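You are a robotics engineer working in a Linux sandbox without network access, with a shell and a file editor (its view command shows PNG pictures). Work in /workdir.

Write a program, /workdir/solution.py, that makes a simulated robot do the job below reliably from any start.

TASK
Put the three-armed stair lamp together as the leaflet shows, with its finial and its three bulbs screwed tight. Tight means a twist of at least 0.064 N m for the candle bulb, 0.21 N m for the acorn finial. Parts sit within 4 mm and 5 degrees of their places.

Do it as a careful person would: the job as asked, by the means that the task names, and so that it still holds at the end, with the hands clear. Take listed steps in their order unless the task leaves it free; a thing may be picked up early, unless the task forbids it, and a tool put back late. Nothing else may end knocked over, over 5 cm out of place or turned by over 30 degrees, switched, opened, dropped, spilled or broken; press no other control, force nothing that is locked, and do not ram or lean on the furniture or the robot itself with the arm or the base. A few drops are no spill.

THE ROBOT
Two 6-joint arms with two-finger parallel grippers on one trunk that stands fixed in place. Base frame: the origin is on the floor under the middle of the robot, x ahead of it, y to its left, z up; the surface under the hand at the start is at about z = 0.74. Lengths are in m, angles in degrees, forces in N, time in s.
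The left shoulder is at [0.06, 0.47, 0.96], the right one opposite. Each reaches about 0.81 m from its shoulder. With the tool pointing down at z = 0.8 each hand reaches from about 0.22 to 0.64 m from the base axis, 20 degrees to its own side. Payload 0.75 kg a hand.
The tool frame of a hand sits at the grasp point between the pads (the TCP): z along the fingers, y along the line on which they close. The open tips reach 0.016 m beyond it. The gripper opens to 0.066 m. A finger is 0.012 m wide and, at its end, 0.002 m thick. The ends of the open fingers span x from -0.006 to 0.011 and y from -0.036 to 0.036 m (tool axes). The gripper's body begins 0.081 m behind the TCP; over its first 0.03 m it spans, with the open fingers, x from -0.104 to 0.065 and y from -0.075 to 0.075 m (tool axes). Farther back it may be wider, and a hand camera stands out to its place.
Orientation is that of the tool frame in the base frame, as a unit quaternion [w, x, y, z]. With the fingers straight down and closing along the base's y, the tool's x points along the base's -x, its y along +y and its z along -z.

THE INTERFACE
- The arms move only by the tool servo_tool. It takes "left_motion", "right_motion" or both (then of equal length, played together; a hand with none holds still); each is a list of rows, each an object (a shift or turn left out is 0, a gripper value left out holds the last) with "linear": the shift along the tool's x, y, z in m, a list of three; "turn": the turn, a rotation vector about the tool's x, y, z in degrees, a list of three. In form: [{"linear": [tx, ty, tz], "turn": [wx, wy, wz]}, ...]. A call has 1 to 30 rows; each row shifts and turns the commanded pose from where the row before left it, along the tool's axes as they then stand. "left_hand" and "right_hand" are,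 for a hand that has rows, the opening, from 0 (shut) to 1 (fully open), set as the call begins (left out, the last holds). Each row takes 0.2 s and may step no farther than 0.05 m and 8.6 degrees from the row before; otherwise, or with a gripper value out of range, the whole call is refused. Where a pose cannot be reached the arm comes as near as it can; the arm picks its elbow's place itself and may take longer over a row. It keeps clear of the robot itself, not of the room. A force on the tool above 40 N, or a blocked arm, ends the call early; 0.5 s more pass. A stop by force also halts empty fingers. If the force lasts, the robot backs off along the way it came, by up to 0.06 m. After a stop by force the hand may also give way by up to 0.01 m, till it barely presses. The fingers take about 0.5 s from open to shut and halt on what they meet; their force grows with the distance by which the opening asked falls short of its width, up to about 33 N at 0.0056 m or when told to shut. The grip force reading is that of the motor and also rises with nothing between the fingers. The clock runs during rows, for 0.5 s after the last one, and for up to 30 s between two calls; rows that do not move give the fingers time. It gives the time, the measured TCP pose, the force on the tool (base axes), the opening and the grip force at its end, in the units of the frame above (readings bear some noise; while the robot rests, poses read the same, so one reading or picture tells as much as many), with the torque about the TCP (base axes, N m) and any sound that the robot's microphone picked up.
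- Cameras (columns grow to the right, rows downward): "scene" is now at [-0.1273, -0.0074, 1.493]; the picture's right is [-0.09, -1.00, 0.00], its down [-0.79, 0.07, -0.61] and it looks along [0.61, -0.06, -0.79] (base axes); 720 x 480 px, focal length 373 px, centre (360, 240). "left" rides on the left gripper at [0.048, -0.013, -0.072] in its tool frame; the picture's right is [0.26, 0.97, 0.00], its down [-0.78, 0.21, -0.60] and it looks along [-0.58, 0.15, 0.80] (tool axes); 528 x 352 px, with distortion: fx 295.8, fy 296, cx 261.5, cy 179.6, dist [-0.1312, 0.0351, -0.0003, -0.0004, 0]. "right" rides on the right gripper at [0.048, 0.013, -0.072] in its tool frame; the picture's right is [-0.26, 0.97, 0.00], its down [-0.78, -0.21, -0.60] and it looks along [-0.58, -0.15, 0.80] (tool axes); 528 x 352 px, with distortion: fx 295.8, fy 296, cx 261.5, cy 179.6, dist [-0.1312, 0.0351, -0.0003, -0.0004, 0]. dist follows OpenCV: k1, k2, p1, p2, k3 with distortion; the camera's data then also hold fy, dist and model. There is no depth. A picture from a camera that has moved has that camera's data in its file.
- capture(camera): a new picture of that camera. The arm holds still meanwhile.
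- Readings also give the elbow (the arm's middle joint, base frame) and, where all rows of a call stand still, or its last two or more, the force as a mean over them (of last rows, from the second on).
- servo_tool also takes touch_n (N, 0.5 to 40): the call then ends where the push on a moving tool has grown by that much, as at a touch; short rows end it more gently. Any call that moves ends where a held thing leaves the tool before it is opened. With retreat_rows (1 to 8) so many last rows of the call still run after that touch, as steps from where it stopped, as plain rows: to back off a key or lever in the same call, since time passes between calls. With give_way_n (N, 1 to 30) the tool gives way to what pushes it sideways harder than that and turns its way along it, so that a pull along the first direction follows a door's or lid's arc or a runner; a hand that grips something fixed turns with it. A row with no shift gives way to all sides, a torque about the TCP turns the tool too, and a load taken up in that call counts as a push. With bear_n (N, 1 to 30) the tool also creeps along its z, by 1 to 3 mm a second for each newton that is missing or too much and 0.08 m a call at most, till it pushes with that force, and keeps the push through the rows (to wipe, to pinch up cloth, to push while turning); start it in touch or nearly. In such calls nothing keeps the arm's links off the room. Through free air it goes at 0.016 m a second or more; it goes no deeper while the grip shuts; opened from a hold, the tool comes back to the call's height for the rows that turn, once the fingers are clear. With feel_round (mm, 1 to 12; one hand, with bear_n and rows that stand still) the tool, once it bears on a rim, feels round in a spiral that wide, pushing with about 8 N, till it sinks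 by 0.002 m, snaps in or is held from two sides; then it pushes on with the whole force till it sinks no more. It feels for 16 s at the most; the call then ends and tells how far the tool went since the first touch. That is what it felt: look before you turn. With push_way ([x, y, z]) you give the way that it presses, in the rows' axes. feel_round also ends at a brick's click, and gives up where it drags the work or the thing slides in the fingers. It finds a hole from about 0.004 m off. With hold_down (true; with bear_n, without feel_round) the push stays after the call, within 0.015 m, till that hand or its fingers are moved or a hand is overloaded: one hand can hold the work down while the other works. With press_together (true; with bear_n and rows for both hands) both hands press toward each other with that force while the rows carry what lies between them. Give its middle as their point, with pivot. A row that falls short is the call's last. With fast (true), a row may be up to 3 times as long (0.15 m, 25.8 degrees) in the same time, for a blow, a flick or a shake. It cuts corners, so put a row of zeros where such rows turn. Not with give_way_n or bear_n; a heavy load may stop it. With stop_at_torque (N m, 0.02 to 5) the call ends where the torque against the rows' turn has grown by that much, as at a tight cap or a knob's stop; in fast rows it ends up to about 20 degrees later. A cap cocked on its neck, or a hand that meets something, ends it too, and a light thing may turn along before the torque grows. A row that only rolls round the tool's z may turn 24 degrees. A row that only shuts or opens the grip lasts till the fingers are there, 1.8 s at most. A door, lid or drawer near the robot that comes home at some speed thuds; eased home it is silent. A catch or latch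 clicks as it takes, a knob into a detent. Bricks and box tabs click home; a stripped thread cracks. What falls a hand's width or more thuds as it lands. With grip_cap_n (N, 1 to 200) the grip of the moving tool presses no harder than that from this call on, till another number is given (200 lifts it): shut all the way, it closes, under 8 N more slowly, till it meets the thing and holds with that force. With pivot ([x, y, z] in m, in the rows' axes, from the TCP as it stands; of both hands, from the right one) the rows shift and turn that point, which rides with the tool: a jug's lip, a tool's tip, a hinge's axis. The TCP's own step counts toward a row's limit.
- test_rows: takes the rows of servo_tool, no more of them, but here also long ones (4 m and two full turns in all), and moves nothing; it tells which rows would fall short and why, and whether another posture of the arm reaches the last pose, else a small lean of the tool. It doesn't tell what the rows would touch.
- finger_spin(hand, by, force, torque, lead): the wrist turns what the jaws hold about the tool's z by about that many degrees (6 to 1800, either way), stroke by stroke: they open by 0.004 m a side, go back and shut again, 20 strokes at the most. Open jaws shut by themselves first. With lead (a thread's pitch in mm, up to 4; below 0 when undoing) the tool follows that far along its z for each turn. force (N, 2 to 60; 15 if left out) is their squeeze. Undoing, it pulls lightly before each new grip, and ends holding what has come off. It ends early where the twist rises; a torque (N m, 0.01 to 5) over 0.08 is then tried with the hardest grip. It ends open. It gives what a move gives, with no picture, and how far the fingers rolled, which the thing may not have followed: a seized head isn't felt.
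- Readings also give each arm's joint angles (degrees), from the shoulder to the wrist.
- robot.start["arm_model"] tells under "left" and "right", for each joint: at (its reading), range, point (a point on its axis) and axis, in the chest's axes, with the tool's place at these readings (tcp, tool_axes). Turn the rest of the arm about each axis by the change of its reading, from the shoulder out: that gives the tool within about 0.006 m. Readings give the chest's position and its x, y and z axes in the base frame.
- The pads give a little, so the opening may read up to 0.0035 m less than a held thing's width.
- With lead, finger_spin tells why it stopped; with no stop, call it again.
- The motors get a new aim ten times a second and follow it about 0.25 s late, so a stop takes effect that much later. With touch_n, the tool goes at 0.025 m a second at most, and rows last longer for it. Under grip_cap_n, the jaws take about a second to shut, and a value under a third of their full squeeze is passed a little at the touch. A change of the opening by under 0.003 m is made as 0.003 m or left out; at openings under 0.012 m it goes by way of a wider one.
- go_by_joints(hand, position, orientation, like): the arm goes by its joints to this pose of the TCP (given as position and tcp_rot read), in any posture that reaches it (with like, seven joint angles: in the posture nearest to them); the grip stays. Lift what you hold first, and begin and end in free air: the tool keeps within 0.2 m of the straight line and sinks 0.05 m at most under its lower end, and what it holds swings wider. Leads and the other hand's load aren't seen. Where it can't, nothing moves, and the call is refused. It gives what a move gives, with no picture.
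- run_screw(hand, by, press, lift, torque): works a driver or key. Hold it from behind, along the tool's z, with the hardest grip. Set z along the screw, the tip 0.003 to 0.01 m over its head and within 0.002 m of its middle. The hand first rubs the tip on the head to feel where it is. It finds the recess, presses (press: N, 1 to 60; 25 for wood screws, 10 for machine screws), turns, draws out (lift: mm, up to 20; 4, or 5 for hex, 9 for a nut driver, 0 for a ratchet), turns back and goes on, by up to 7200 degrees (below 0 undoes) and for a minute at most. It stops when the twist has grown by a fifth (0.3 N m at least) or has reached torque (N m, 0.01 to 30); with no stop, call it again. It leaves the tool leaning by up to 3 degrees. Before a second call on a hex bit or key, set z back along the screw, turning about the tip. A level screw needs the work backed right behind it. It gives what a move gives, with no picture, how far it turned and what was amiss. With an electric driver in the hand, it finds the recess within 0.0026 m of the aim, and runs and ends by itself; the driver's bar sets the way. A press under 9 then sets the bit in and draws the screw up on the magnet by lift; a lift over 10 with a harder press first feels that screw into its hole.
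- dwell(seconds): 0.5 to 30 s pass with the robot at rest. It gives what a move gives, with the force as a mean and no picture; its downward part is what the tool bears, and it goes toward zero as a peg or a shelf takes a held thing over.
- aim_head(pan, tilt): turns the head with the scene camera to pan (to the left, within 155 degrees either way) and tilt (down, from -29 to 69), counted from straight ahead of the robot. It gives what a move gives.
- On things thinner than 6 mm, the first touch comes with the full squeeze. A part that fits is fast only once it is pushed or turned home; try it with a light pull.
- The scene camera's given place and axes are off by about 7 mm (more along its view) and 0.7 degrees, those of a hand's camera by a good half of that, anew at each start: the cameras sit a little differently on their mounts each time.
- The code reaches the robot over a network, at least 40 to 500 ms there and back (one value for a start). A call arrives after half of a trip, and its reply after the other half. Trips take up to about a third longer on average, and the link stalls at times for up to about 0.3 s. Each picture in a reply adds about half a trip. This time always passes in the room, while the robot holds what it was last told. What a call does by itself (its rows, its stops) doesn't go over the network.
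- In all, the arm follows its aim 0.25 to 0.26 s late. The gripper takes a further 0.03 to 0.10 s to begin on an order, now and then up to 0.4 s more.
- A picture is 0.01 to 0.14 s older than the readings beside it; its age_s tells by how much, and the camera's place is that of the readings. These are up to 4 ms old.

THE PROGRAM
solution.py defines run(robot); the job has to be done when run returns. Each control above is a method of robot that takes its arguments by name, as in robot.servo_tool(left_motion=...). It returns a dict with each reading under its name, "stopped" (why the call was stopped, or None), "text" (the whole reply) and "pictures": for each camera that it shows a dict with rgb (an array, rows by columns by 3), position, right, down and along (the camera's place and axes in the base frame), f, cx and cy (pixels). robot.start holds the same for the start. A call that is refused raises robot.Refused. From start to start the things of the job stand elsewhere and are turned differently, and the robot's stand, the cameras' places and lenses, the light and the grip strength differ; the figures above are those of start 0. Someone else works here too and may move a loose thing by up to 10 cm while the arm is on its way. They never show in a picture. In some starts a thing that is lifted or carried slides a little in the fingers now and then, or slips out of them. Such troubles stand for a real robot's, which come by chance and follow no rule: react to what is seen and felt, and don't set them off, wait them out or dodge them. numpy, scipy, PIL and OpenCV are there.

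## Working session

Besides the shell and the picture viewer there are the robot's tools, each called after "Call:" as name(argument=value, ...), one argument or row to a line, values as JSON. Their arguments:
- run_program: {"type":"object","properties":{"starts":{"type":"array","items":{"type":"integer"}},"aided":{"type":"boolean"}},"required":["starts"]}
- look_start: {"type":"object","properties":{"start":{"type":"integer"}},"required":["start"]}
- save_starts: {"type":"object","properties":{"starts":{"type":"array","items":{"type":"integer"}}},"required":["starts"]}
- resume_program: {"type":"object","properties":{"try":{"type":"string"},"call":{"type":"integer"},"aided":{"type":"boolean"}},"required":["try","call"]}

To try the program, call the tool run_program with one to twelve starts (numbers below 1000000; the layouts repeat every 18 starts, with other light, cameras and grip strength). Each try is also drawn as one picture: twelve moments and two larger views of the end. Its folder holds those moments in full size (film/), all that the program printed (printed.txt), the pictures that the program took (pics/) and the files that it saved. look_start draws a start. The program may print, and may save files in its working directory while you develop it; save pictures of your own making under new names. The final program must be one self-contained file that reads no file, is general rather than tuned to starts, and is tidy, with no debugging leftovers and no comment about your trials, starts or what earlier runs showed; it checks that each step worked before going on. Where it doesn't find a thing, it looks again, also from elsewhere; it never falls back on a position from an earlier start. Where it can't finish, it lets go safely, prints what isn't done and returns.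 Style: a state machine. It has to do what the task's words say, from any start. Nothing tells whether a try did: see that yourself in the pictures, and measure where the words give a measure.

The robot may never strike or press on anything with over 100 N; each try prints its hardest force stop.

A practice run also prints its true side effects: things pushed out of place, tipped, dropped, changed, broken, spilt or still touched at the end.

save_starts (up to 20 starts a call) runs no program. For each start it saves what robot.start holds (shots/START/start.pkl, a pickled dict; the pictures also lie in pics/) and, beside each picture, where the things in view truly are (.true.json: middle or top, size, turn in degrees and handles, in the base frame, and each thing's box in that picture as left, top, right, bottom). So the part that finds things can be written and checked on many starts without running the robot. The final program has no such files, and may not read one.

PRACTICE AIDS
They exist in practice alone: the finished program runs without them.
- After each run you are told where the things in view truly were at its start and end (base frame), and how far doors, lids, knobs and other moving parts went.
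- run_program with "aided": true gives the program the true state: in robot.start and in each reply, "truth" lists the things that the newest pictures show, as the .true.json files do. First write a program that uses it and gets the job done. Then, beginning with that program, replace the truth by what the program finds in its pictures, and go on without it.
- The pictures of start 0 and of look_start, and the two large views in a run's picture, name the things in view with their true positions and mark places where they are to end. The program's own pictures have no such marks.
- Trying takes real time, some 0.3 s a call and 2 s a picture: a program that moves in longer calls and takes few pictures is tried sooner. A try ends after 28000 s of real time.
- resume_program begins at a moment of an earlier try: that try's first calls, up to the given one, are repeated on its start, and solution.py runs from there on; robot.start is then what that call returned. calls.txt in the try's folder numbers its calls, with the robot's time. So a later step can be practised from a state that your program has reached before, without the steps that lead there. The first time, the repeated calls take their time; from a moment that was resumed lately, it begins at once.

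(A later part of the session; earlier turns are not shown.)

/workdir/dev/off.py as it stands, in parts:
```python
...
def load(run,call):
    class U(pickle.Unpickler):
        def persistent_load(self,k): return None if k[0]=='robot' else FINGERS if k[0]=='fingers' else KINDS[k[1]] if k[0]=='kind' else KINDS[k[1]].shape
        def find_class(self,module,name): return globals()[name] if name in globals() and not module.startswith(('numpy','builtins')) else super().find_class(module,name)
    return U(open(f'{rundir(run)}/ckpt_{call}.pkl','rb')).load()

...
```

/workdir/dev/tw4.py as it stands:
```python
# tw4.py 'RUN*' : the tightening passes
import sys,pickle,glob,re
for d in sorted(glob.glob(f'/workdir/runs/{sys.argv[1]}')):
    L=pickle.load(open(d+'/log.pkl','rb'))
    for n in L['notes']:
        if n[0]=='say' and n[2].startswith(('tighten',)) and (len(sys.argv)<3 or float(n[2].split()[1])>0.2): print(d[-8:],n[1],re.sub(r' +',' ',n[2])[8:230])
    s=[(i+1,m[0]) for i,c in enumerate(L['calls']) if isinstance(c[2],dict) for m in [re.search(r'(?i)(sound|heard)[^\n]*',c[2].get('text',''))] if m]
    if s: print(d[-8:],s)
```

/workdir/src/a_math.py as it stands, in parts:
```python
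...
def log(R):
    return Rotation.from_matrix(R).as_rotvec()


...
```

Call:
run_program(
  starts=[103,104,105,106,107,108,109,110,111,112,113,117],
  aided=true,
)

```text
start 103: the program ran to its end; ended at 1836 s after 1021 calls; force stops 0; side effects: none; picture: runs/031_start103/film.png
truly, at the start (base frame, m): lamp foot middle [0.487, 0.113, 0.834], turned -99.0 degrees; lamp arm middle [0.561, 0.499, 0.779], turned -92.0 degrees; fluted shade middle [0.335, 0.03, 0.78], turned -22.0 degrees; lamp arm middle [0.352, 0.285, 0.771], turned -129.0 degrees; fluted shade middle [0.329, -0.257, 0.78], turned 63.0 degrees; lamp arm middle [0.521, 0.279, 0.779], turned 4.0 degrees; fluted shade middle [0.555, -0.056, 0.78], turned -90.0 degrees; hub cover middle [0.311, 0.136, 0.754], turned -87.0 degrees; turned column middle [0.35, 0.422, 0.77], turned 72.0 degrees; candle bulb middle [0.465, -0.038, 0.753], turned 172.0 degrees; candle bulb middle [0.343, -0.072, 0.753], turned -15.0 degrees; candle bulb middle [0.343, -0.155, 0.753], turned -65.0 degrees; acorn finial middle [0.456, -0.387, 0.754], turned -22.0 degrees; bulb holder middle [0.44, -0.2, 0.75], turned -90.0 degrees; leaflet middle [0.704, 0.08, 0.873], turned -90.0 degrees; arm holder middle [0.503, 0.386, 0.757], turned -83.0 degrees
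truly, at the end (base frame, m): lamp foot middle [0.334, 0.103, 0.834], turned -92.0 degrees; lamp arm middle [0.295, 0.041, 0.824], turned -123.0 degrees; fluted shade middle [0.285, 0.201, 0.865], turned -99.0 degrees; lamp arm middle [0.408, 0.1, 0.824], turned -3.0 degrees; fluted shade middle [0.443, 0.098, 0.865], turned -93.0 degrees; lamp arm middle [0.301, 0.169, 0.824], turned 117.0 degrees; fluted shade middle [0.275, 0.01, 0.865], turned -120.0 degrees; hub cover middle [0.335, 0.103, 0.842], turned -99.0 degrees; turned column middle [0.334, 0.103, 0.886], turned 21.0 degrees; candle bulb middle [0.285, 0.2, 0.879], turned -110.0 degrees; candle bulb middle [0.275, 0.011, 0.879], turned -12.0 degrees; candle bulb middle [0.443, 0.098, 0.879], turned -111.0 degrees; acorn finial middle [0.334, 0.103, 0.935], turned 102.0 degrees; arm holder middle [0.503, 0.386, 0.757], turned -83.0 degrees; bulb holder middle [0.44, -0.2, 0.75], turned -90.0 degrees
The lamp is together.

start 104: the program ran to its end; ended at 1926 s after 1025 calls; force stops 0; side effects: none; picture: runs/031_start104/film.png
truly, at the start (base frame, m): lamp foot middle [0.476, -0.004, 0.834], turned 156.0 degrees; lamp arm middle [0.522, 0.422, 0.771], turned 166.0 degrees; fluted shade middle [0.524, -0.15, 0.78], turned -123.0 degrees; lamp arm middle [0.514, 0.291, 0.785], turned -3.0 degrees; fluted shade middle [0.523, -0.308, 0.78], turned -3.0 degrees; lamp arm middle [0.519, 0.201, 0.765], turned 133.0 degrees; fluted shade middle [0.346, -0.181, 0.78], turned -178.0 degrees; hub cover middle [0.348, 0.252, 0.754], turned 81.0 degrees; turned column middle [0.329, 0.427, 0.77], turned 95.0 degrees; candle bulb middle [0.72, -0.294, 0.753], turned -75.0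 degrees; candle bulb middle [0.315, 0.061, 0.753], turned -146.0 degrees; candle bulb middle [0.333, -0.331, 0.753], turned 114.0 degrees; acorn finial middle [0.585, -0.228, 0.754], turned -31.0 degrees; bulb holder middle [0.44, -0.25, 0.75], turned -90.0 degrees; arm holder middle [0.509, 0.291, 0.757], turned -93.0 degrees; leaflet middle [0.701, 0.022, 0.873], turned -90.0 degrees
truly, at the end (base frame, m): lamp foot middle [0.341, 0.056, 0.834], turned 154.0 degrees; lamp arm middle [0.3, 0.118, 0.824], turned 123.0 degrees; fluted shade middle [0.291, -0.04, 0.865], turned -68.0 degrees; lamp arm middle [0.415, 0.062, 0.824], turned 5.0 degrees; fluted shade middle [0.45, 0.066, 0.865], turned 151.0 degrees; lamp arm middle [0.307, -0.01, 0.824], turned -118.0 degrees; fluted shade middle [0.28, 0.147, 0.865], turned 5.0 degrees; hub cover middle [0.342, 0.056, 0.842], turned 55.0 degrees; turned column middle [0.342, 0.056, 0.886], turned 40.0 degrees; candle bulb middle [0.281, 0.147, 0.879], turned 146.0 degrees; candle bulb middle [0.291, -0.041, 0.879], turned -170.0 degrees; candle bulb middle [0.45, 0.066, 0.879], turned -94.0 degrees; acorn finial middle [0.341, 0.056, 0.935], turned 118.0 degrees; bulb holder middle [0.44, -0.25, 0.75], turned -90.0 degrees; arm holder middle [0.509, 0.291, 0.757], turned -93.0 degrees
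The lamp is together.

start 105: the program ran to its end; ended at 2004 s after 1102 calls; force stops 0; side effects: none; picture: runs/031_start105/film.png
truly, at the start (base frame, m): lamp foot middle [0.446, 0.074, 0.834], turned 4.0 degrees; lamp arm middle [0.316, 0.454, 0.771], turned -10.0 degrees; fluted shade middle [0.308, -0.09, 0.78], turned 114.0 degrees; lamp arm middle [0.45, 0.342, 0.785], turned 0.0 degrees; fluted shade middle [0.267, -0.307, 0.78], turned -42.0 degrees; lamp arm middle [0.453, 0.17, 0.759], turned 174.0 degrees; fluted shade middle [0.623, -0.351, 0.78], turned 56.0 degrees; hub cover middle [0.268, 0.2, 0.754], turned -171.0 degrees; turned column middle [0.456, 0.567, 0.77], turned 90.0 degrees; candle bulb middle [0.45, -0.046, 0.753], turned -109.0 degrees; candle bulb middle [0.579, -0.201, 0.753], turned -20.0 degrees; candle bulb middle [0.41, -0.374, 0.753], turned -109.0 degrees; acorn finial middle [0.382, -0.046, 0.754], turned -99.0 degrees; bulb holder middle [0.39, -0.2, 0.75], turned -90.0 degrees; arm holder middle [0.444, 0.342, 0.757], turned -90.0 degrees; leaflet middle [0.654, 0.08, 0.873], turned -90.0 degrees
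truly, at the end (base frame, m): lamp foot middle [0.313, 0.093, 0.834], turned -2.0 degrees; lamp arm middle [0.247, 0.059, 0.824], turned -153.0 degrees; fluted shade middle [0.406, 0.036, 0.865], turned 51.0 degrees; lamp arm middle [0.315, 0.167, 0.825], turned 88.0 degrees; fluted shade middle [0.439, 0.017, 0.767], turned -98.0 degrees; lamp arm middle [0.376, 0.054, 0.824], turned -32.0 degrees; fluted shade middle [0.216, 0.043, 0.865], turned 112.0 degrees; hub cover middle [0.312, 0.093, 0.842], turned 96.0 degrees; turned column middle [0.312, 0.093, 0.886], turned 21.0 degrees; candle bulb middle [0.316, 0.202, 0.879], turned 45.0 degrees; candle bulb middle [0.406, 0.036, 0.879], turned -68.0 degrees; candle bulb middle [0.216, 0.042, 0.879], turned -174.0 degrees; acorn finial middle [0.313, 0.093, 0.935], turned 156.0 degrees; arm holder middle [0.444, 0.342, 0.757], turned -90.0 degrees; bulb holder middle [0.39, -0.202, 0.75], turned -90.0 degrees
Setback: the cover does not seem to sit in its place.
Setback: the right arm did not get where it was sent: stopped (right hand): the held thing left the tool; the commanded pose is now the measured one.
Setback: the fingers did not close on the shade as they should.
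Setback: the right arm cannot follow that path.
Setback: there is no way to move the shade.
Setback: there is no way to move the shade.
Setback: there is no way to move the shade.
Setback: there is no way to move the shade.
Setback: there is no way to move the shade.
Setback: there is no way to move the shade.
Setback: there is no way to move the shade.
Setback: there is no way to move the shade.
Setback: there is no way to move the shade.
Setback: there is no way to move the shade.
Not done: shade.

start 106: the program ran to its end; ended at 1665 s after 986 calls; force stops 0; side effects: none; picture: runs/031_start106/film.png
truly, at the start (base frame, m): lamp foot middle [0.47, 0.019, 0.834], turned -4.0 degrees; lamp arm middle [0.487, 0.461, 0.771], turned 104.0 degrees; fluted shade middle [0.349, -0.119, 0.78], turned -75.0 degrees; lamp arm middle [0.533, 0.263, 0.779], turned 64.0 degrees; fluted shade middle [0.584, -0.273, 0.78], turned -172.0 degrees; lamp arm middle [0.363, 0.443, 0.771], turned 21.0 degrees; fluted shade middle [0.383, -0.4, 0.78], turned -89.0 degrees; hub cover middle [0.335, 0.265, 0.754], turned -157.0 degrees; turned column middle [0.299, 0.102, 0.77], turned 32.0 degrees; candle bulb middle [0.648, -0.394, 0.753], turned 136.0 degrees; candle bulb middle [0.549, -0.156, 0.753], turned -31.0 degrees; candle bulb middle [0.31, -0.277, 0.753], turned 93.0 degrees; acorn finial middle [0.333, 0.0, 0.754], turned 106.0 degrees; bulb holder middle [0.44, -0.25, 0.75], turned -90.0 degrees; arm holder middle [0.489, 0.3, 0.757], turned -90.0 degrees; leaflet middle [0.704, 0.03, 0.873], turned -90.0 degrees
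truly, at the end (base frame, m): lamp foot middle [0.34, 0.114, 0.834], turned 1.0 degrees; lamp arm middle [0.405, 0.078, 0.824], turned -29.0 degrees; fluted shade middle [0.339, 0.223, 0.865], turned 91.0 degrees; lamp arm middle [0.277, 0.075, 0.824], turned -149.0 degrees; fluted shade middle [0.437, 0.06, 0.865], turned -67.0 degrees; lamp arm middle [0.339, 0.187, 0.824], turned 91.0 degrees; fluted shade middle [0.248, 0.056, 0.865], turned 122.0 degrees; hub cover middle [0.34, 0.113, 0.842], turned 35.0 degrees; turned column middle [0.34, 0.114, 0.886], turned -7.0 degrees; candle bulb middle [0.339, 0.223, 0.879], turned 38.0 degrees; candle bulb middle [0.247, 0.057, 0.879], turned 171.0 degrees; candle bulb middle [0.436, 0.061, 0.879], turned -83.0 degrees; acorn finial middle [0.34, 0.114, 0.935], turned 132.0 degrees; arm holder middle [0.489, 0.3, 0.757], turned -90.0 degrees; bulb holder middle [0.44, -0.25, 0.75], turned -90.0 degrees
Setback: the finial is not where it was.
The lamp is together.

start 107: the program ran to its end; ended at 1889 s after 988 calls; force stops 0; side effects: none; picture: runs/031_start107/film.png
truly, at the start (base frame, m): lamp foot middle [0.381, -0.095, 0.834], turned -90.0 degrees; lamp arm middle [0.493, 0.416, 0.771], turned -13.0 degrees; fluted shade middle [0.507, -0.127, 0.78], turned -63.0 degrees; lamp arm middle [0.49, 0.043, 0.771], turned -171.0 degrees; fluted shade middle [0.709, -0.311, 0.78], turned -50.0 degrees; lamp arm middle [0.481, 0.188, 0.785], turned -1.0 degrees; fluted shade middle [0.558, -0.33, 0.78], turned 129.0 degrees; hub cover middle [0.33, 0.073, 0.754], turned 82.0 degrees; turned column middle [0.33, 0.163, 0.77], turned 176.0 degrees; candle bulb middle [0.329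, -0.298, 0.753], turned -87.0 degrees; candle bulb middle [0.6, -0.428, 0.753], turned 126.0 degrees; candle bulb middle [0.368, -0.409, 0.753], turned 139.0 degrees; acorn finial middle [0.325, -0.207, 0.754], turned -93.0 degrees; bulb holder middle [0.44, -0.3, 0.75], turned -90.0 degrees; arm holder middle [0.477, 0.268, 0.757], turned -91.0 degrees; leaflet middle [0.678, 0.019, 0.873], turned -93.0 degrees
truly, at the end (base frame, m): lamp foot middle [0.333, 0.048, 0.834], turned -94.0 degrees; lamp arm middle [0.291, -0.013, 0.824], turned -126.0 degrees; fluted shade middle [0.441, 0.039, 0.865], turned -85.0 degrees; lamp arm middle [0.407, 0.042, 0.824], turned -5.0 degrees; fluted shade middle [0.269, -0.041, 0.865], turned 108.0 degrees; lamp arm middle [0.302, 0.115, 0.824], turned 114.0 degrees; fluted shade middle [0.288, 0.147, 0.865], turned 63.0 degrees; hub cover middle [0.334, 0.048, 0.842], turned 59.0 degrees; turned column middle [0.334, 0.048, 0.886], turned 140.0 degrees; candle bulb middle [0.288, 0.147, 0.879], turned -107.0 degrees; candle bulb middle [0.27, -0.041, 0.879], turned -47.0 degrees; candle bulb middle [0.442, 0.039, 0.879], turned -71.0 degrees; acorn finial middle [0.333, 0.048, 0.935], turned -158.0 degrees; bulb holder middle [0.44, -0.3, 0.75], turned -90.0 degrees; arm holder middle [0.477, 0.268, 0.757], turned -91.0 degrees
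Setback: the left hand was stopped: stopped in row 8 (left hand): the held thing left the tool; the commanded pose is now the measured one.
Setback: the shade is not where it was.
The lamp is together.

start 108: the program ran to its end; ended at 1596 s after 985 calls; force stops 0; side effects: none; picture: runs/031_start108/film.png
truly, at the start (base frame, m): lamp foot middle [0.487, 0.046, 0.834], turned 165.0 degrees; lamp arm middle [0.449, 0.46, 0.771], turned -177.0 degrees; fluted shade middle [0.613, -0.27, 0.78], turned 29.0 degrees; lamp arm middle [0.494, 0.286, 0.785], turned 1.0 degrees; fluted shade middle [0.708, -0.379, 0.78], turned -138.0 degrees; lamp arm middle [0.606, 0.316, 0.771], turned 85.0 degrees; fluted shade middle [0.451, -0.441, 0.78], turned 42.0 degrees; hub cover middle [0.334, 0.236, 0.754], turned -26.0 degrees; turned column middle [0.288, 0.383, 0.77], turned -8.0 degrees; candle bulb middle [0.349, 0.032, 0.753], turned -142.0 degrees; candle bulb middle [0.326, -0.117, 0.753], turned -102.0 degrees; candle bulb middle [0.331, -0.273, 0.753], turned -106.0 degrees; acorn finial middle [0.316, -0.209, 0.754], turned -31.0 degrees; bulb holder middle [0.44, -0.25, 0.75], turned -90.0 degrees; arm holder middle [0.489, 0.286, 0.757], turned -89.0 degrees; leaflet middle [0.704, 0.03, 0.873], turned -90.0 degrees
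truly, at the end (base frame, m): lamp foot middle [0.345, 0.075, 0.834], turned 172.0 degrees; lamp arm middle [0.333, 0.002, 0.824], turned -100.0 degrees; fluted shade middle [0.327, -0.032, 0.865], turned 78.0 degrees; lamp arm middle [0.413, 0.103, 0.824], turned 23.0 degrees; fluted shade middle [0.444, 0.117, 0.865], turned -119.0 degrees; lamp arm middle [0.286, 0.12, 0.824], turned 142.0 degrees; fluted shade middle [0.258, 0.142, 0.865], turned -85.0 degrees; hub cover middle [0.345, 0.074, 0.842], turned -14.0 degrees; turned column middle [0.344, 0.075, 0.886], turned -30.0 degrees; candle bulb middle [0.327, -0.033, 0.879], turned -180.0 degrees; candle bulb middle [0.445, 0.117, 0.879], turned -53.0 degrees; candle bulb middle [0.258, 0.141, 0.879], turned -166.0 degrees; acorn finial middle [0.345, 0.075, 0.935], turned 128.0 degrees; arm holder middle [0.489, 0.286, 0.757], turned -89.0 degrees; bulb holder middle [0.44, -0.25, 0.75], turned -90.0 degrees
Setback: the cover is not where it was.
The lamp is together.

start 109: the program ran to its end; ended at 1882 s after 1004 calls; force stops 0; side effects: none; picture: runs/031_start109/film.png
truly, at the start (base frame, m): lamp foot middle [0.422, 0.01, 0.834], turned -83.0 degrees; lamp arm middle [0.49, 0.486, 0.771], turned -86.0 degrees; fluted shade middle [0.323, -0.254, 0.78], turned 109.0 degrees; lamp arm middle [0.608, 0.325, 0.771], turned -104.0 degrees; fluted shade middle [0.424, -0.478, 0.78], turned -167.0 degrees; lamp arm middle [0.342, 0.342, 0.771], turned -9.0 degrees; fluted shade middle [0.646, -0.287, 0.78], turned 163.0 degrees; hub cover middle [0.331, 0.211, 0.754], turned 173.0 degrees; turned column middle [0.385, 0.465, 0.77], turned 95.0 degrees; candle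 bulb middle [0.341, -0.346, 0.753], turned -113.0 degrees; candle bulb middle [0.506, -0.178, 0.753], turned -121.0 degrees; candle bulb middle [0.324, -0.134, 0.753], turned -10.0 degrees; acorn finial middle [0.544, 0.053, 0.754], turned 158.0 degrees; bulb holder middle [0.44, -0.25, 0.75], turned -90.0 degrees; arm holder middle [0.462, 0.297, 0.757], turned -89.0 degrees
truly, at the end (base frame, m): lamp foot middle [0.319, 0.039, 0.834], turned -90.0 degrees; lamp arm middle [0.281, -0.024, 0.824], turned -122.0 degrees; fluted shade middle [0.264, 0.134, 0.865], turned -69.0 degrees; lamp arm middle [0.282, 0.103, 0.824], turned 121.0 degrees; fluted shade middle [0.429, 0.038, 0.865], turned 88.0 degrees; lamp arm middle [0.393, 0.039, 0.824], turned -1.0 degrees; fluted shade middle [0.263, -0.053, 0.865], turned -23.0 degrees; hub cover middle [0.32, 0.039, 0.842], turned 112.0 degrees; turned column middle [0.32, 0.039, 0.886], turned 36.0 degrees; candle bulb middle [0.264, 0.134, 0.879], turned -111.0 degrees; candle bulb middle [0.263, -0.054, 0.879], turned -24.0 degrees; candle bulb middle [0.428, 0.038, 0.879], turned -79.0 degrees; acorn finial middle [0.319, 0.039, 0.935], turned 162.0 degrees; arm holder middle [0.462, 0.297, 0.757], turned -89.0 degrees; bulb holder middle [0.44, -0.25, 0.75], turned -90.0 degrees
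Setback: the shade does not seem to sit in its place.
The lamp is together.

start 110: the program ran to its end; ended at 1999 s after 1032 calls; force stops 0; side effects: none; picture: runs/031_start110/film.png
truly, at the start (base frame, m): lamp foot middle [0.5, 0.068, 0.834], turned -180.0 degrees; lamp arm middle [0.497, 0.438, 0.771], turned -147.0 degrees; fluted shade middle [0.324, -0.114, 0.78], turned -110.0 degrees; lamp arm middle [0.506, 0.298, 0.779], turned -13.0 degrees; fluted shade middle [0.515, -0.206, 0.78], turned -102.0 degrees; lamp arm middle [0.321, 0.212, 0.771], turned -109.0 degrees; fluted shade middle [0.582, -0.114, 0.78], turned 35.0 degrees; hub cover middle [0.335, 0.408, 0.754], turned -26.0 degrees; turned column middle [0.356, 0.512, 0.77], turned 24.0 degrees; candle bulb middle [0.365, -0.026, 0.753], turned -73.0 degrees; candle bulb middle [0.303, -0.237, 0.753], turned -59.0 degrees; candle bulb middle [0.305, 0.078, 0.753], turned 163.0 degrees; acorn finial middle [0.577, -0.307, 0.754], turned 26.0 degrees; bulb holder middle [0.44, -0.15, 0.75], turned -90.0 degrees; arm holder middle [0.486, 0.285, 0.757], turned -84.0 degrees
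truly, at the end (base frame, m): lamp foot middle [0.355, 0.089, 0.834], turned -174.0 degrees; lamp arm middle [0.287, 0.118, 0.824], turned 156.0 degrees; fluted shade middle [0.444, 0.153, 0.865], turned -166.0 degrees; lamp arm middle [0.414, 0.132, 0.824], turned 36.0 degrees; fluted shade middle [0.255, 0.134, 0.865], turned 25.0 degrees; lamp arm middle [0.363, 0.015, 0.824], turned -83.0 degrees; fluted shade middle [0.367, -0.019, 0.865], turned 134.0 degrees; hub cover middle [0.356, 0.088, 0.842], turned -78.0 degrees; turned column middle [0.356, 0.089, 0.886], turned -32.0 degrees; candle bulb middle [0.367, -0.02, 0.879], turned -44.0 degrees; candle bulb middle [0.443, 0.153, 0.879], turned -59.0 degrees; candle bulb middle [0.255, 0.133, 0.879], turned -137.0 degrees; acorn finial middle [0.355, 0.089, 0.935], turned 156.0 degrees; arm holder middle [0.486, 0.285, 0.757], turned -84.0 degrees; bulb holder middle [0.44, -0.15, 0.75], turned -90.0 degrees
Setback: the left hand was stopped: stopped in row 9 (left hand): the held thing left the tool; the commanded pose is now the measured one.
Setback: the right hand has run into something.
The lamp is together.

start 111: the program ran to its end; ended at 1860 s after 1008 calls; force stops 0; side effects: none; picture: runs/031_start111/film.png
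truly, at the start (base frame, m): lamp foot middle [0.478, -0.056, 0.834], turned -175.0 degrees; lamp arm middle [0.534, 0.471, 0.771], turned 132.0 degrees; fluted shade middle [0.587, -0.435, 0.78], turned -66.0 degrees; lamp arm middle [0.5, 0.308, 0.785], turned -3.0 degrees; fluted shade middle [0.323, -0.21, 0.78], turned -28.0 degrees; lamp arm middle [0.495, 0.228, 0.785], turned -3.0 degrees; fluted shade middle [0.474, -0.44, 0.78], turned -93.0 degrees; hub cover middle [0.388, 0.108, 0.754], turned 29.0 degrees; turned column middle [0.355, 0.347, 0.77], turned -175.0 degrees; candle bulb middle [0.33, -0.085, 0.753], turned 153.0 degrees; candle bulb middle [0.61, -0.324, 0.753], turned -8.0 degrees; candle bulb middle [0.327, -0.362, 0.753], turned 149.0 degrees; acorn finial middle [0.618, -0.235, 0.754], turned -15.0 degrees; bulb holder middle [0.44, -0.25, 0.75], turned -90.0 degrees; leaflet middle [0.686, 0.054, 0.873], turned -91.0 degrees; arm holder middle [0.494, 0.308, 0.757], turned -93.0 degrees
truly, at the end (base frame, m): lamp foot middle [0.323, 0.084, 0.834], turned 178.0 degrees; lamp arm middle [0.262, 0.124, 0.824], turned 146.0 degrees; fluted shade middle [0.317, -0.025, 0.865], turned -10.0 degrees; lamp arm middle [0.32, 0.01, 0.824], turned -93.0 degrees; fluted shade middle [0.233, 0.144, 0.865], turned 163.0 degrees; lamp arm middle [0.389, 0.118, 0.824], turned 27.0 degrees; fluted shade middle [0.421, 0.134, 0.865], turned 129.0 degrees; hub cover middle [0.323, 0.084, 0.842], turned 3.0 degrees; turned column middle [0.323, 0.084, 0.886], turned 152.0 degrees; candle bulb middle [0.318, -0.025, 0.879], turned 156.0 degrees; candle bulb middle [0.233, 0.144, 0.879], turned -170.0 degrees; candle bulb middle [0.421, 0.134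, 0.879], turned -102.0 degrees; acorn finial middle [0.323, 0.084, 0.935], turned -26.0 degrees; arm holder middle [0.494, 0.308, 0.757], turned -93.0 degrees; bulb holder middle [0.44, -0.25, 0.75], turned -90.0 degrees
Setback: no free way for the left hand.
The lamp is together.

start 112: the program ran to its end; ended at 1701 s after 1027 calls; force stops 0; side effects: none; picture: runs/031_start112/film.png
truly, at the start (base frame, m): lamp foot middle [0.502, 0.116, 0.834], turned -96.0 degrees; lamp arm middle [0.532, 0.587, 0.771], turned -83.0 degrees; fluted shade middle [0.532, -0.027, 0.78], turned 49.0 degrees; lamp arm middle [0.523, 0.428, 0.779], turned -98.0 degrees; fluted shade middle [0.329, -0.226, 0.78], turned -43.0 degrees; lamp arm middle [0.39, 0.543, 0.771], turned 48.0 degrees; fluted shade middle [0.604, -0.134, 0.78], turned 178.0 degrees; hub cover middle [0.327, 0.306, 0.754], turned -3.0 degrees; turned column middle [0.43, 0.259, 0.77], turned -61.0 degrees; candle bulb middle [0.369, -0.011, 0.753], turned -69.0 degrees; candle bulb middle [0.361, -0.097, 0.753], turned -87.0 degrees; candle bulb middle [0.456, -0.317, 0.753], turned 140.0 degrees; acorn finial middle [0.531, -0.173, 0.754], turned 4.0 degrees; bulb holder middle [0.44, -0.15, 0.75], turned -90.0 degrees; arm holder middle [0.47, 0.416, 0.757], turned -94.0 degrees
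truly, at the end (base frame, m): lamp foot middle [0.4, 0.162, 0.834], turned -92.0 degrees; lamp arm middle [0.366, 0.228, 0.824], turned 116.0 degrees; fluted shade middle [0.35, 0.26, 0.865], turned -106.0 degrees; lamp arm middle [0.359, 0.101, 0.824], turned -124.0 degrees; fluted shade middle [0.51, 0.157, 0.865], turned -77.0 degrees; lamp arm middle [0.474, 0.159, 0.824], turned -3.0 degrees; fluted shade middle [0.339, 0.072, 0.865], turned -96.0 degrees; hub cover middle [0.4, 0.162, 0.842], turned -10.0 degrees; turned column middle [0.4, 0.162, 0.886], turned -53.0 degrees; candle bulb middle [0.339, 0.072, 0.879], turned 81.0 degrees; candle bulb middle [0.351, 0.26, 0.879], turned 12.0 degrees; candle bulb middle [0.509, 0.157, 0.879], turned -102.0 degrees; acorn finial middle [0.4, 0.162, 0.935], turned 174.0 degrees; arm holder middle [0.47, 0.416, 0.757], turned -94.0 degrees; bulb holder middle [0.441, -0.151, 0.75], turned -89.0 degrees
Setback: the left hand was stopped: stopped in row 7 (left hand): the held thing left the tool; the commanded pose is now the measured one.
Setback: the cover does not seem to sit in its place.
The lamp is together.

start 113: the program ran to its end; ended at 2817 s after 1430 calls; force stops 0; side effects: none; picture: runs/031_start113/film.png
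truly, at the start (base frame, m): lamp foot middle [0.506, 0.113, 0.834], turned 178.0 degrees; lamp arm middle [0.343, 0.5, 0.771], turned -71.0 degrees; fluted shade middle [0.553, -0.227, 0.78], turned 77.0 degrees; lamp arm middle [0.493, 0.5, 0.771], turned 180.0 degrees; fluted shade middle [0.335, -0.338, 0.78], turned -90.0 degrees; lamp arm middle [0.359, 0.277, 0.771], turned 90.0 degrees; fluted shade middle [0.665, -0.246, 0.78], turned -138.0 degrees; hub cover middle [0.321, 0.147, 0.754], turned 170.0 degrees; turned column middle [0.389, 0.369, 0.77], turned 85.0 degrees; candle bulb middle [0.348, -0.245, 0.753], turned 157.0 degrees; candle bulb middle [0.409, -0.022, 0.753], turned 159.0 degrees; candle bulb middle [0.554, -0.358, 0.753], turned 33.0 degrees; acorn finial middle [0.318, -0.099, 0.754], turned 56.0 degrees; bulb holder middle [0.44, -0.2, 0.75], turned -90.0 degrees; arm holder middle [0.489, 0.35, 0.757], turned -90.0 degrees; leaflet middle [0.701, 0.109, 0.873], turned -90.0 degrees
truly, at the end (base frame, m): lamp foot middle [0.354, 0.149, 0.834], turned 180.0 degrees; lamp arm middle [0.419, 0.185, 0.824], turned 29.0 degrees; fluted shade middle [0.45, 0.201, 0.865], turned 30.0 degrees; lamp arm middle [0.291, 0.187, 0.824], turned 148.0 degrees; fluted shade middle [0.262, 0.206, 0.865], turned 104.0 degrees; lamp arm middle [0.354, 0.075, 0.824], turned -91.0 degrees; fluted shade middle [0.353, 0.041, 0.865], turned -125.0 degrees; hub cover middle [0.355, 0.149, 0.842], turned 128.0 degrees; turned column middle [0.355, 0.149, 0.886], turned 69.0 degrees; candle bulb middle [0.45, 0.202, 0.879], turned 87.0 degrees; candle bulb middle [0.353, 0.04, 0.879], turned -69.0 degrees; candle bulb middle [0.261, 0.206, 0.879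], turned -103.0 degrees; acorn finial middle [0.354, 0.149, 0.935], turned -33.0 degrees; arm holder middle [0.489, 0.35, 0.757], turned -90.0 degrees; bulb holder middle [0.44, -0.2, 0.75], turned -90.0 degrees
Setback: no room to set the arm in as it is held.
Setback: no room to set the arm in as it is held.
Setback: the arm cannot be set down as it is held.
Setback: the arm cannot be set down as it is held.
Setback: the arm does not find its way in.
Setback: the arm does not find its way in.
Setback: the arm cannot be set down as it is held.
Setback: the arm cannot be set down as it is held.
Setback: the arm does not find its way in.
Setback: the bulb does not find its way in.
The lamp is together.

start 117: the program ran to its end; ended at 1531 s after 886 calls; force stops 0; side effects: none; picture: runs/031_start117/film.png
truly, at the start (base frame, m): lamp foot middle [0.498, 0.066, 0.834], turned -100.0 degrees; lamp arm middle [0.444, 0.505, 0.771], turned 42.0 degrees; fluted shade middle [0.526, -0.126, 0.78], turned 11.0 degrees; lamp arm middle [0.47, 0.339, 0.785], turned -16.0 degrees; fluted shade middle [0.422, -0.416, 0.78], turned -81.0 degrees; lamp arm middle [0.448, 0.262, 0.785], turned -16.0 degrees; fluted shade middle [0.691, -0.336, 0.78], turned -44.0 degrees; hub cover middle [0.33, 0.017, 0.754], turned -82.0 degrees; turned column middle [0.608, 0.377, 0.77], turned -19.0 degrees; candle bulb middle [0.631, -0.231, 0.753], turned -69.0 degrees; candle bulb middle [0.376, -0.093, 0.753], turned 72.0 degrees; candle bulb middle [0.522, -0.332, 0.753], turned 49.0 degrees; acorn finial middle [0.314, -0.211, 0.754], turned 9.0 degrees; arm holder middle [0.465, 0.34, 0.757], turned -106.0 degrees; bulb holder middle [0.44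, -0.25, 0.75], turned -90.0 degrees; leaflet middle [0.704, 0.03, 0.873], turned -90.0 degrees
truly, at the end (base frame, m): lamp foot middle [0.343, 0.092, 0.834], turned -97.0 degrees; lamp arm middle [0.315, 0.16, 0.824], turned 112.0 degrees; fluted shade middle [0.275, 0.007, 0.865], turned 45.0 degrees; lamp arm middle [0.298, 0.034, 0.824], turned -128.0 degrees; fluted shade middle [0.451, 0.079, 0.865], turned 151.0 degrees; lamp arm middle [0.416, 0.084, 0.824], turned -7.0 degrees; fluted shade middle [0.302, 0.194, 0.865], turned -54.0 degrees; hub cover middle [0.343, 0.092, 0.842], turned -141.0 degrees; turned column middle [0.343, 0.092, 0.886], turned -76.0 degrees; candle bulb middle [0.276, 0.006, 0.879], turned -65.0 degrees; candle bulb middle [0.451, 0.079, 0.879], turned -85.0 degrees; candle bulb middle [0.301, 0.193, 0.879], turned -152.0 degrees; acorn finial middle [0.343, 0.092, 0.935], turned 156.0 degrees; arm holder middle [0.465, 0.34, 0.757], turned -106.0 degrees; bulb holder middle [0.44, -0.25, 0.75], turned -90.0 degrees
The lamp is together.
```

```bash
cd /workdir
python3 dev/tw4.py '031*' f | cut -c1-170; python3 dev/brief.py 031_start105 | tail -32 | cut -c1-220
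```

```text
start103 601 0.31 [0. 0.19 0.2 0.23 0.19 0.23 0.23 0.27 0.33 0.34] 28.1 27.8 [([0.34, 0.105, 0.935], 103.0, 0, [0.916, 0.954])]
start104 559 0.31 [0. 0.32 0.42] 27.5 27.9 [([0.344, 0.057, 0.935], 120.0, 0, [0.916, 0.954])]
start105 648 0.31 [0. 0.25 0.27 0.07 0.11 0.19 0.21 0.2 0.33 0.48] 28.3 27.6 [([0.314, 0.092, 0.935], 155.0, 0, [0.916, 0.954])]
start106 551 0.31 [0. 0.26 0.35 0.36] 28.3 28.3 [([0.34, 0.113, 0.935], 136.0, 0, [0.916, 0.954])]
start107 555 0.31 [0. 0.14 0.13 0.14 0.12 0.19 0.21 0.35 0.35] 28.6 27.9 [([0.337, 0.053, 0.935], -154.0, 0, [0.916, 0.954])]
start108 493 0.31 [0. 0.22 0.14 0.14 0.14 0.09 0.06 0.12 0.24 0.3 0.36] 28.5 27.6 [([0.347, 0.073, 0.935], 132.0, 0, [0.916, 0.954])]
start109 534 0.31 [0. 0.28 0.35] 27.5 27.5 [([0.329, 0.045, 0.935], 161.0, 0, [0.916, 0.954])]
start110 603 0.31 [0. 0.09 0.07 0.16 0.21 0.29 0.31 0.37] 28.1 27.5 [([0.356, 0.089, 0.935], 161.0, 0, [0.916, 0.954])]
start111 556 0.31 [0. 0.47 0.5 ] 27.8 27.8 [([0.324, 0.093, 0.935], -17.0, 0, [0.916, 0.954])]
start112 609 0.31 [0. 0.23 0.2 0.15 0.11 0.13 0.09 0.06 0.07 0.14 0.18 0.34 0.32] 28.6 27.5 [([0.4, 0.162, 0.935], 177.0, 0, [0.916, 0.954])]
start113 836 0.31 [0. 0.29 0.28 0.36] 28.2 28.2 [([0.354, 0.149, 0.935], -28.0, 0, [0.916, 0.954])]
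start117 470 0.31 [0. 0.08 0.18 0.33 0.39] 27.6 27.6 [([0.344, 0.091, 0.935], 154.0, 0, [0.916, 0.954])]
59 shade 4 r p0 y60 c0.0 ->None(480,-140) c0.0 relT  lean 0/0
87 site [320. 90.] cost 13.07 False ['arm', 'cover', 'finial']
87 cover 10 l p-8 y0 c0.06 ->None(285,370) c0.02 relT  lean 0/0
119 site [320. 90.] cost 10.57 False ['arm', 'finial']
119 finial 15 r p-90 y180 c1.03 ->None(313,-187) c0.6 relT  lean 90/90
148 site [320. 90.] cost 8.07 False ['arm']
148 arm 7 l p-75 y315 c8.2 ->None(587,434) c0.93 relT  lean 56/57
184 site [320. 90.] cost 5.55 False []
184 foot 3 r p30 y90 c0.51 relT  lean 0/0
210 site [316.2 91.1] cost 10.61 True []
210 arm 8 l p-35 y0 c0.41 ->foot(219,42) c1.71 relT [-0.08 -0.18 -0.1 ] lean 1/2
246 arm 8 r p20 y180 c0.61 push [1.8 2.67 1.99]
266 arm 9 l p-35 y0 c0.98 ->foot(322,199) c2.35 relT [1.85 0.15 2.2 ] lean 2/2
339 arm 9 l p20 y180 c0.65 push [1.81 -2.4 1.59]
357 arm 7 l p-25 y0 c6.22 ->foot(406,32) c5.14 relT [0.3 -0.9 -1.21] lean 2/2
397 arm 7 l p20 y180 c0.87 push [0.55 -0.84 2.32]
413 cover 10 l p-15 y15 c0.1 ->foot(315,91) c0.46 relT [0.47 0.32 4.14] lean 2/0 !!455 the cover does not seem to sit in its place
461 column 14 l p0 y15 c0.0 ->foot(315,91) c0.0 relT [0.37 0.23 0.91] lean 0/0
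498 finial 15 r p-98 y180 c0.72 ->None(300,-219) c0.82 relT  lean 89/90
527 finial 15 r p45 y0 c1.22 ->foot(315,91) c1.21 relT [-0.58 -0.84 9.06] lean 0/0
559 finial 15 l p0 y120 c0.46
651 bulb 12 r p60 y0 c0.76 ->arm(218,41) c4.77 relT [0.93 -1.2 9.14] lean 0/0
683 bulb 12 l p0 y225 c0.18
737 bulb 13 r p75 y0 c0.82 ->arm(406,31) c6.63 relT [0.48 -0.29 8.14] lean 0/0
774 bulb 13 l p0 y120 c1.18
828 bulb 11 r p82 y0 c1.89 ->None(259,-106) c0.67 relT  lean 86/86
863 bulb 11 l p-68 y180 c1.67 ->arm(320,199) c1.74 relT [0.69 -1.42 9.48] lean 0/0
899 bulb 11 l p0 y15 c0.55
948 shade 5 r p8 y15 c0.02 ->arm(218,42) c0.25 relT [-0.35 0.03 -1.97] lean 1/0
985 shade 6 r p-30 y30 c0.3 ->arm(407,33) c0.52 !!997 the right arm did not get where it was sent: stopped (right ha
1004 shade 4 r p-30 y315 c0.49 ->arm(407,33) c0.7 relT [-1.52 1.18 -0.91] lean 2/0
1039 shade 6 r p45 y0 c4.42 !!1051 the fingers did not close on the shade as they should !!1053 the right arm cannot follow that path !!1072 there is no way to move the shade !!1075 there is no way to move the shade !!10
```

View /workdir/runs/031_start105/film.png

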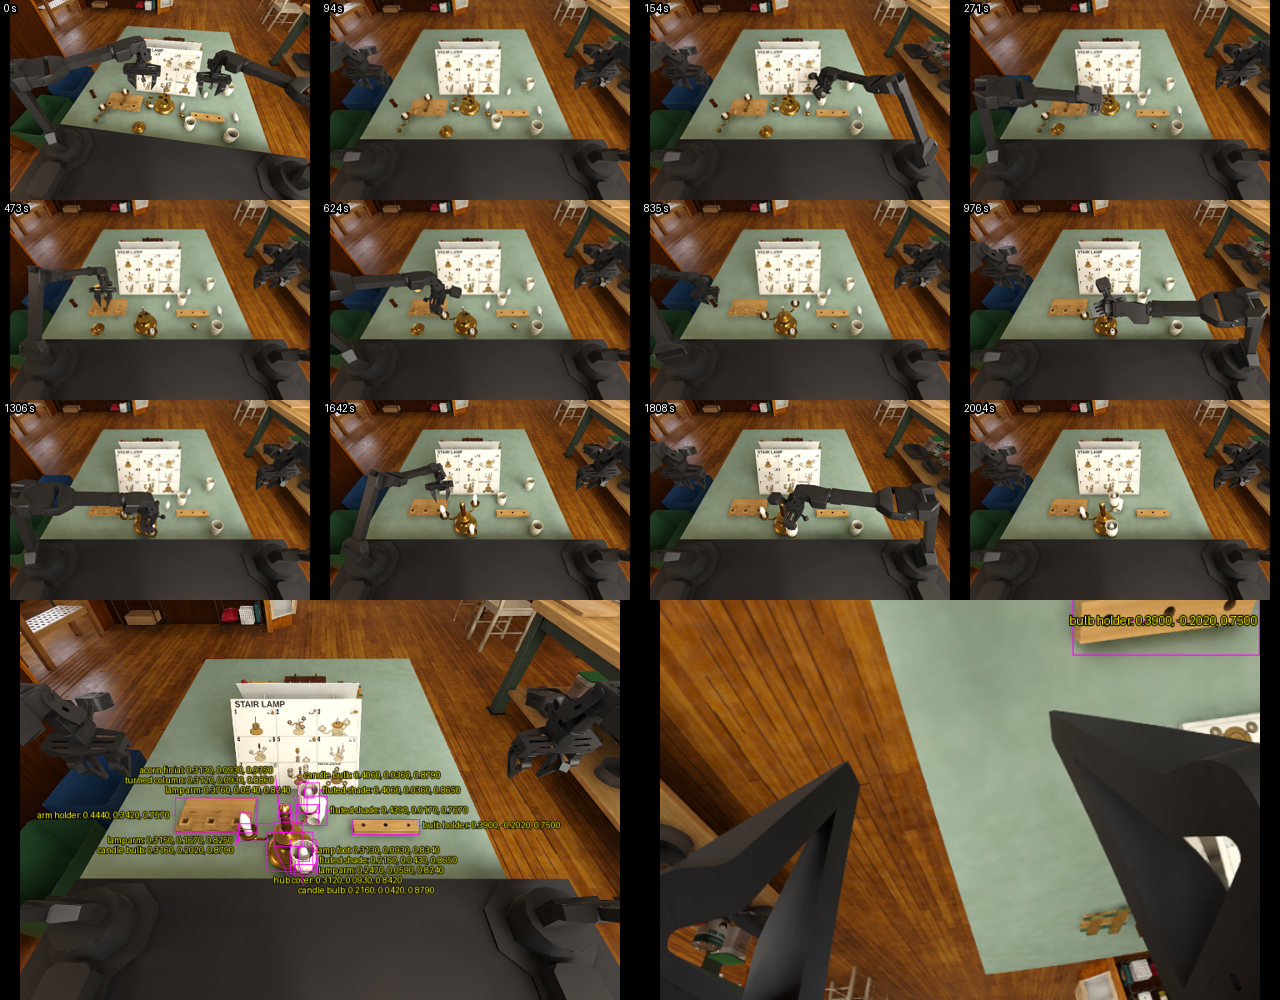

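```bash
cd /workdir && python3 dev/lg.py 031_start105 985 1076 | cut -c1-230 | grep -v "^ *[0-9]* *STATE choose" | head -90; grep -n capture runs/031_start105/calls.txt | awk -F: '$1>990 && $1<1075 {print $2}' | cut -c1-50 | tr '\n' ';'
```

```text
985 STATE fasten
985 STATE take
985 take shade 6 right pitch -30.0 yaw 30.0 cost 0.3 [ 36.38  26.25 117.63   2.3   65.68   4.8 ]
993 settled [ 0.17 -0.27 -0.01 -0.09 -0.57 -0.21]
994 grip 54.5 58.0
996 in hand [-0.19  0.66 -0.08 -0.19  0.04  0.02] sag [ 0.    0.89  0.17 -0.12  0.03 -0.06]
996 STATE set_down
996 put shade on arm [406.73  33.41 828.08] cost 0.52 [ 52.71  39.69  70.28  13.24  43.55 152.45]
997 TROUBLE the right arm did not get where it was sent: stopped (right hand): the held thing left the tool; the commanded pose is now the measured one
997 STATE recover
1000 STATE inspect
1002 find shade 6 0.77 [ 373.2  -131.06  771.75]
1002 STATE inspect
1004 find shade 6 0.66 [ 371.65 -142.39  769.16]
1004 STATE take
1004 take shade 4 right pitch -30.0 yaw 315.0 cost 0.49 [27.67 50.46 68.25 31.68 66.89 73.11]
1014 settled [ 0.13  0.31  0.22  0.34  0.22 -0.66]
1015 grip 56.9 58.0
1017 in hand [ 0.07 -0.73  0.12  0.51  0.1  -0.77] sag [ 0.03  1.43  0.86 -0.03 -0.38 -0.39]
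1017 STATE set_down
1017 put shade on arm [406.74  33.41 828.08] cost 0.7 [ 52.41  39.1   71.54  14.9   42.11 151.14]
1021   seen [  2.49  -0.53 113.13] virtual [  1.16  -1.98 113.32] tilt [-0.46 -0.36 -0.09] F [ 0.51  6.34 -0.44] e 0.7
1024   seen [ 0.03  0.7  18.57] virtual [-1.82 -0.08 18.47] tilt [0.46 0.22 0.2 ] F [0.03 0.13 0.6 ] e 0.2
1027   hover [-0.45  0.26 10.42] virtual [-0.42  0.15 10.43] tilt [0.61 0.38 0.36] F [1.04 0.4  1.3 ] e 0.6
1028   pressed [-0.6   1.15  4.93] virtual [ 0.03 -0.03  3.71] tilt [0.72 0.5  0.64] F [-0.32  1.07  2.01] e 0.7
1029   seen [1.18 1.57 5.24] virtual [0.04 0.11 3.65] tilt [0.91 0.49 0.63] F [-0.32  1.07  2.01] e 0.7
1030   borne [-1.15 -3.41 -0.17] virtual [-0.04 -1.93  0.02] tilt [-0.96 -0.19 -0.05] F [ 1.06  2.45 -1.18] e 0.6
1031   seen [ 0.74 -1.97 -0.09] virtual [-0.08 -1.03  0.02] tilt [-0.22  0.25 -0.07] F [ 1.06  2.45 -1.18] e 0.6
1032   pressed [-1.61  0.1  -1.94] virtual [ 0.03  0.1  -2.87] tilt [0.73 0.7  0.01] F [1.15 0.24 0.6 ] e 0.6
1033   seen [ 0.35  0.7  -1.77] virtual [ 0.08  0.14 -2.91] tilt [ 0.85  0.62 -0.08] F [1.15 0.24 0.6 ] e 0.6
1033 STATE let_go
1038 released True [-1.52  1.18 -0.91] 1.55 [([0.406, 0.036, 0.865], 51.0, 0, [0.825, 0.906])]
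1039 STATE fasten
1039 STATE take
1039 take shade 6 right pitch 45.0 yaw 0.0 cost 4.42 [33.47 60.76 54.86 24.83 96.43 37.82]
1050 settled [-0.16  0.82  1.02  2.09 -1.88  9.11]
1051 grip 3.8 58.0
1051 TROUBLE the fingers did not close on the shade as they should
1051 STATE recover
1053 TROUBLE the right arm cannot follow that path
1053 STATE recover
1054 STATE inspect
1057 find shade 6 0.07 [368.5  -48.26 779.78]
1057 find shade 6 0.84 [379.97  -6.6  768.9 ]
1057 STATE inspect
1059 find shade 6 0.85 [381.04  -7.32 768.17]
1059 STATE make_room
1059 STATE rake
1059 rake shade right 16.0 [100.   0.   0.] [ 51.05  33.4  101.4   56.9   33.31  84.02]
1068 STATE inspect
1072 find shade 6 1.07 [441.8   13.93 768.33]
1072 STATE make_room
1072 STATE rake
1072 TROUBLE there is no way to move the shade
1072 STATE recover
1073 STATE inspect
1075 find shade 6 0.95 [442.21  13.74 768.38]
1075 STATE make_room
1075 STATE rake
1075 TROUBLE there is no way to move the shade
1075 STATE recover
1076 STATE inspect
993 1824.0 s capture;999 1834.6 s capture;1001 1837.2 s capture;1006 1844.4 s capture;1008 1846.5 s capture;1014 1856.6 s capture;1018 1861.9 s capture;1021 1867.8 s capture;1026 1874.8 s capture;1028 1882.4 s capture;1030 1885.0 s capture;1035 1892.6 s capture;1036 1893.4 s capture;1041 1900.5 s capture;1043 1902.6 s capture;1054 1921.4 s capture;1056 1925.1 s capture;1060 1933.0 s capture;1069 1953.7 s capture;1072 1958.6 s capture;
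```

```bash
cd /workdir && rm -f tmp/a.png; python3 - <<'E'
import pickle,numpy as np
L=pickle.load(open('/workdir/runs/031_start105/log.pkl','rb'))
for i,c in enumerate(L['calls']):
    if c[0]=='capture' and 994<i<1078:
        t=[x for x in c[2].get('truth',[]) if 'shade' in x['name']]
        print(i+1,c[1]['camera'],[(x.get('middle'),x.get('yaw'),x.get('size')) for x in t if x['middle'][2]<0.8 and x['middle'][0]<0.47])
for i in range(1043,1053):
    c=L['calls'][i]; 
    if isinstance(c[2],dict) and 'right_position' in c[2]: print(i+1,c[0],c[2]['right_position'],c[2]['right_contact_force'],c[2]['right_grip_width'])
E
python3 dev/ov.py 031_start105 "[1004,1039,1044,1046,1057,1059,1063,1072,1075]" 3 0.8
```

```text
['1004 right', '1039 scene', '1044 right', '1046 right', '1057 right', '1059 right', '1063 right', '1072 right', '1075 right']Traceback (most recent call last):
  File "<stdin>", line 6, in <module>
KeyError: 'middle'
```

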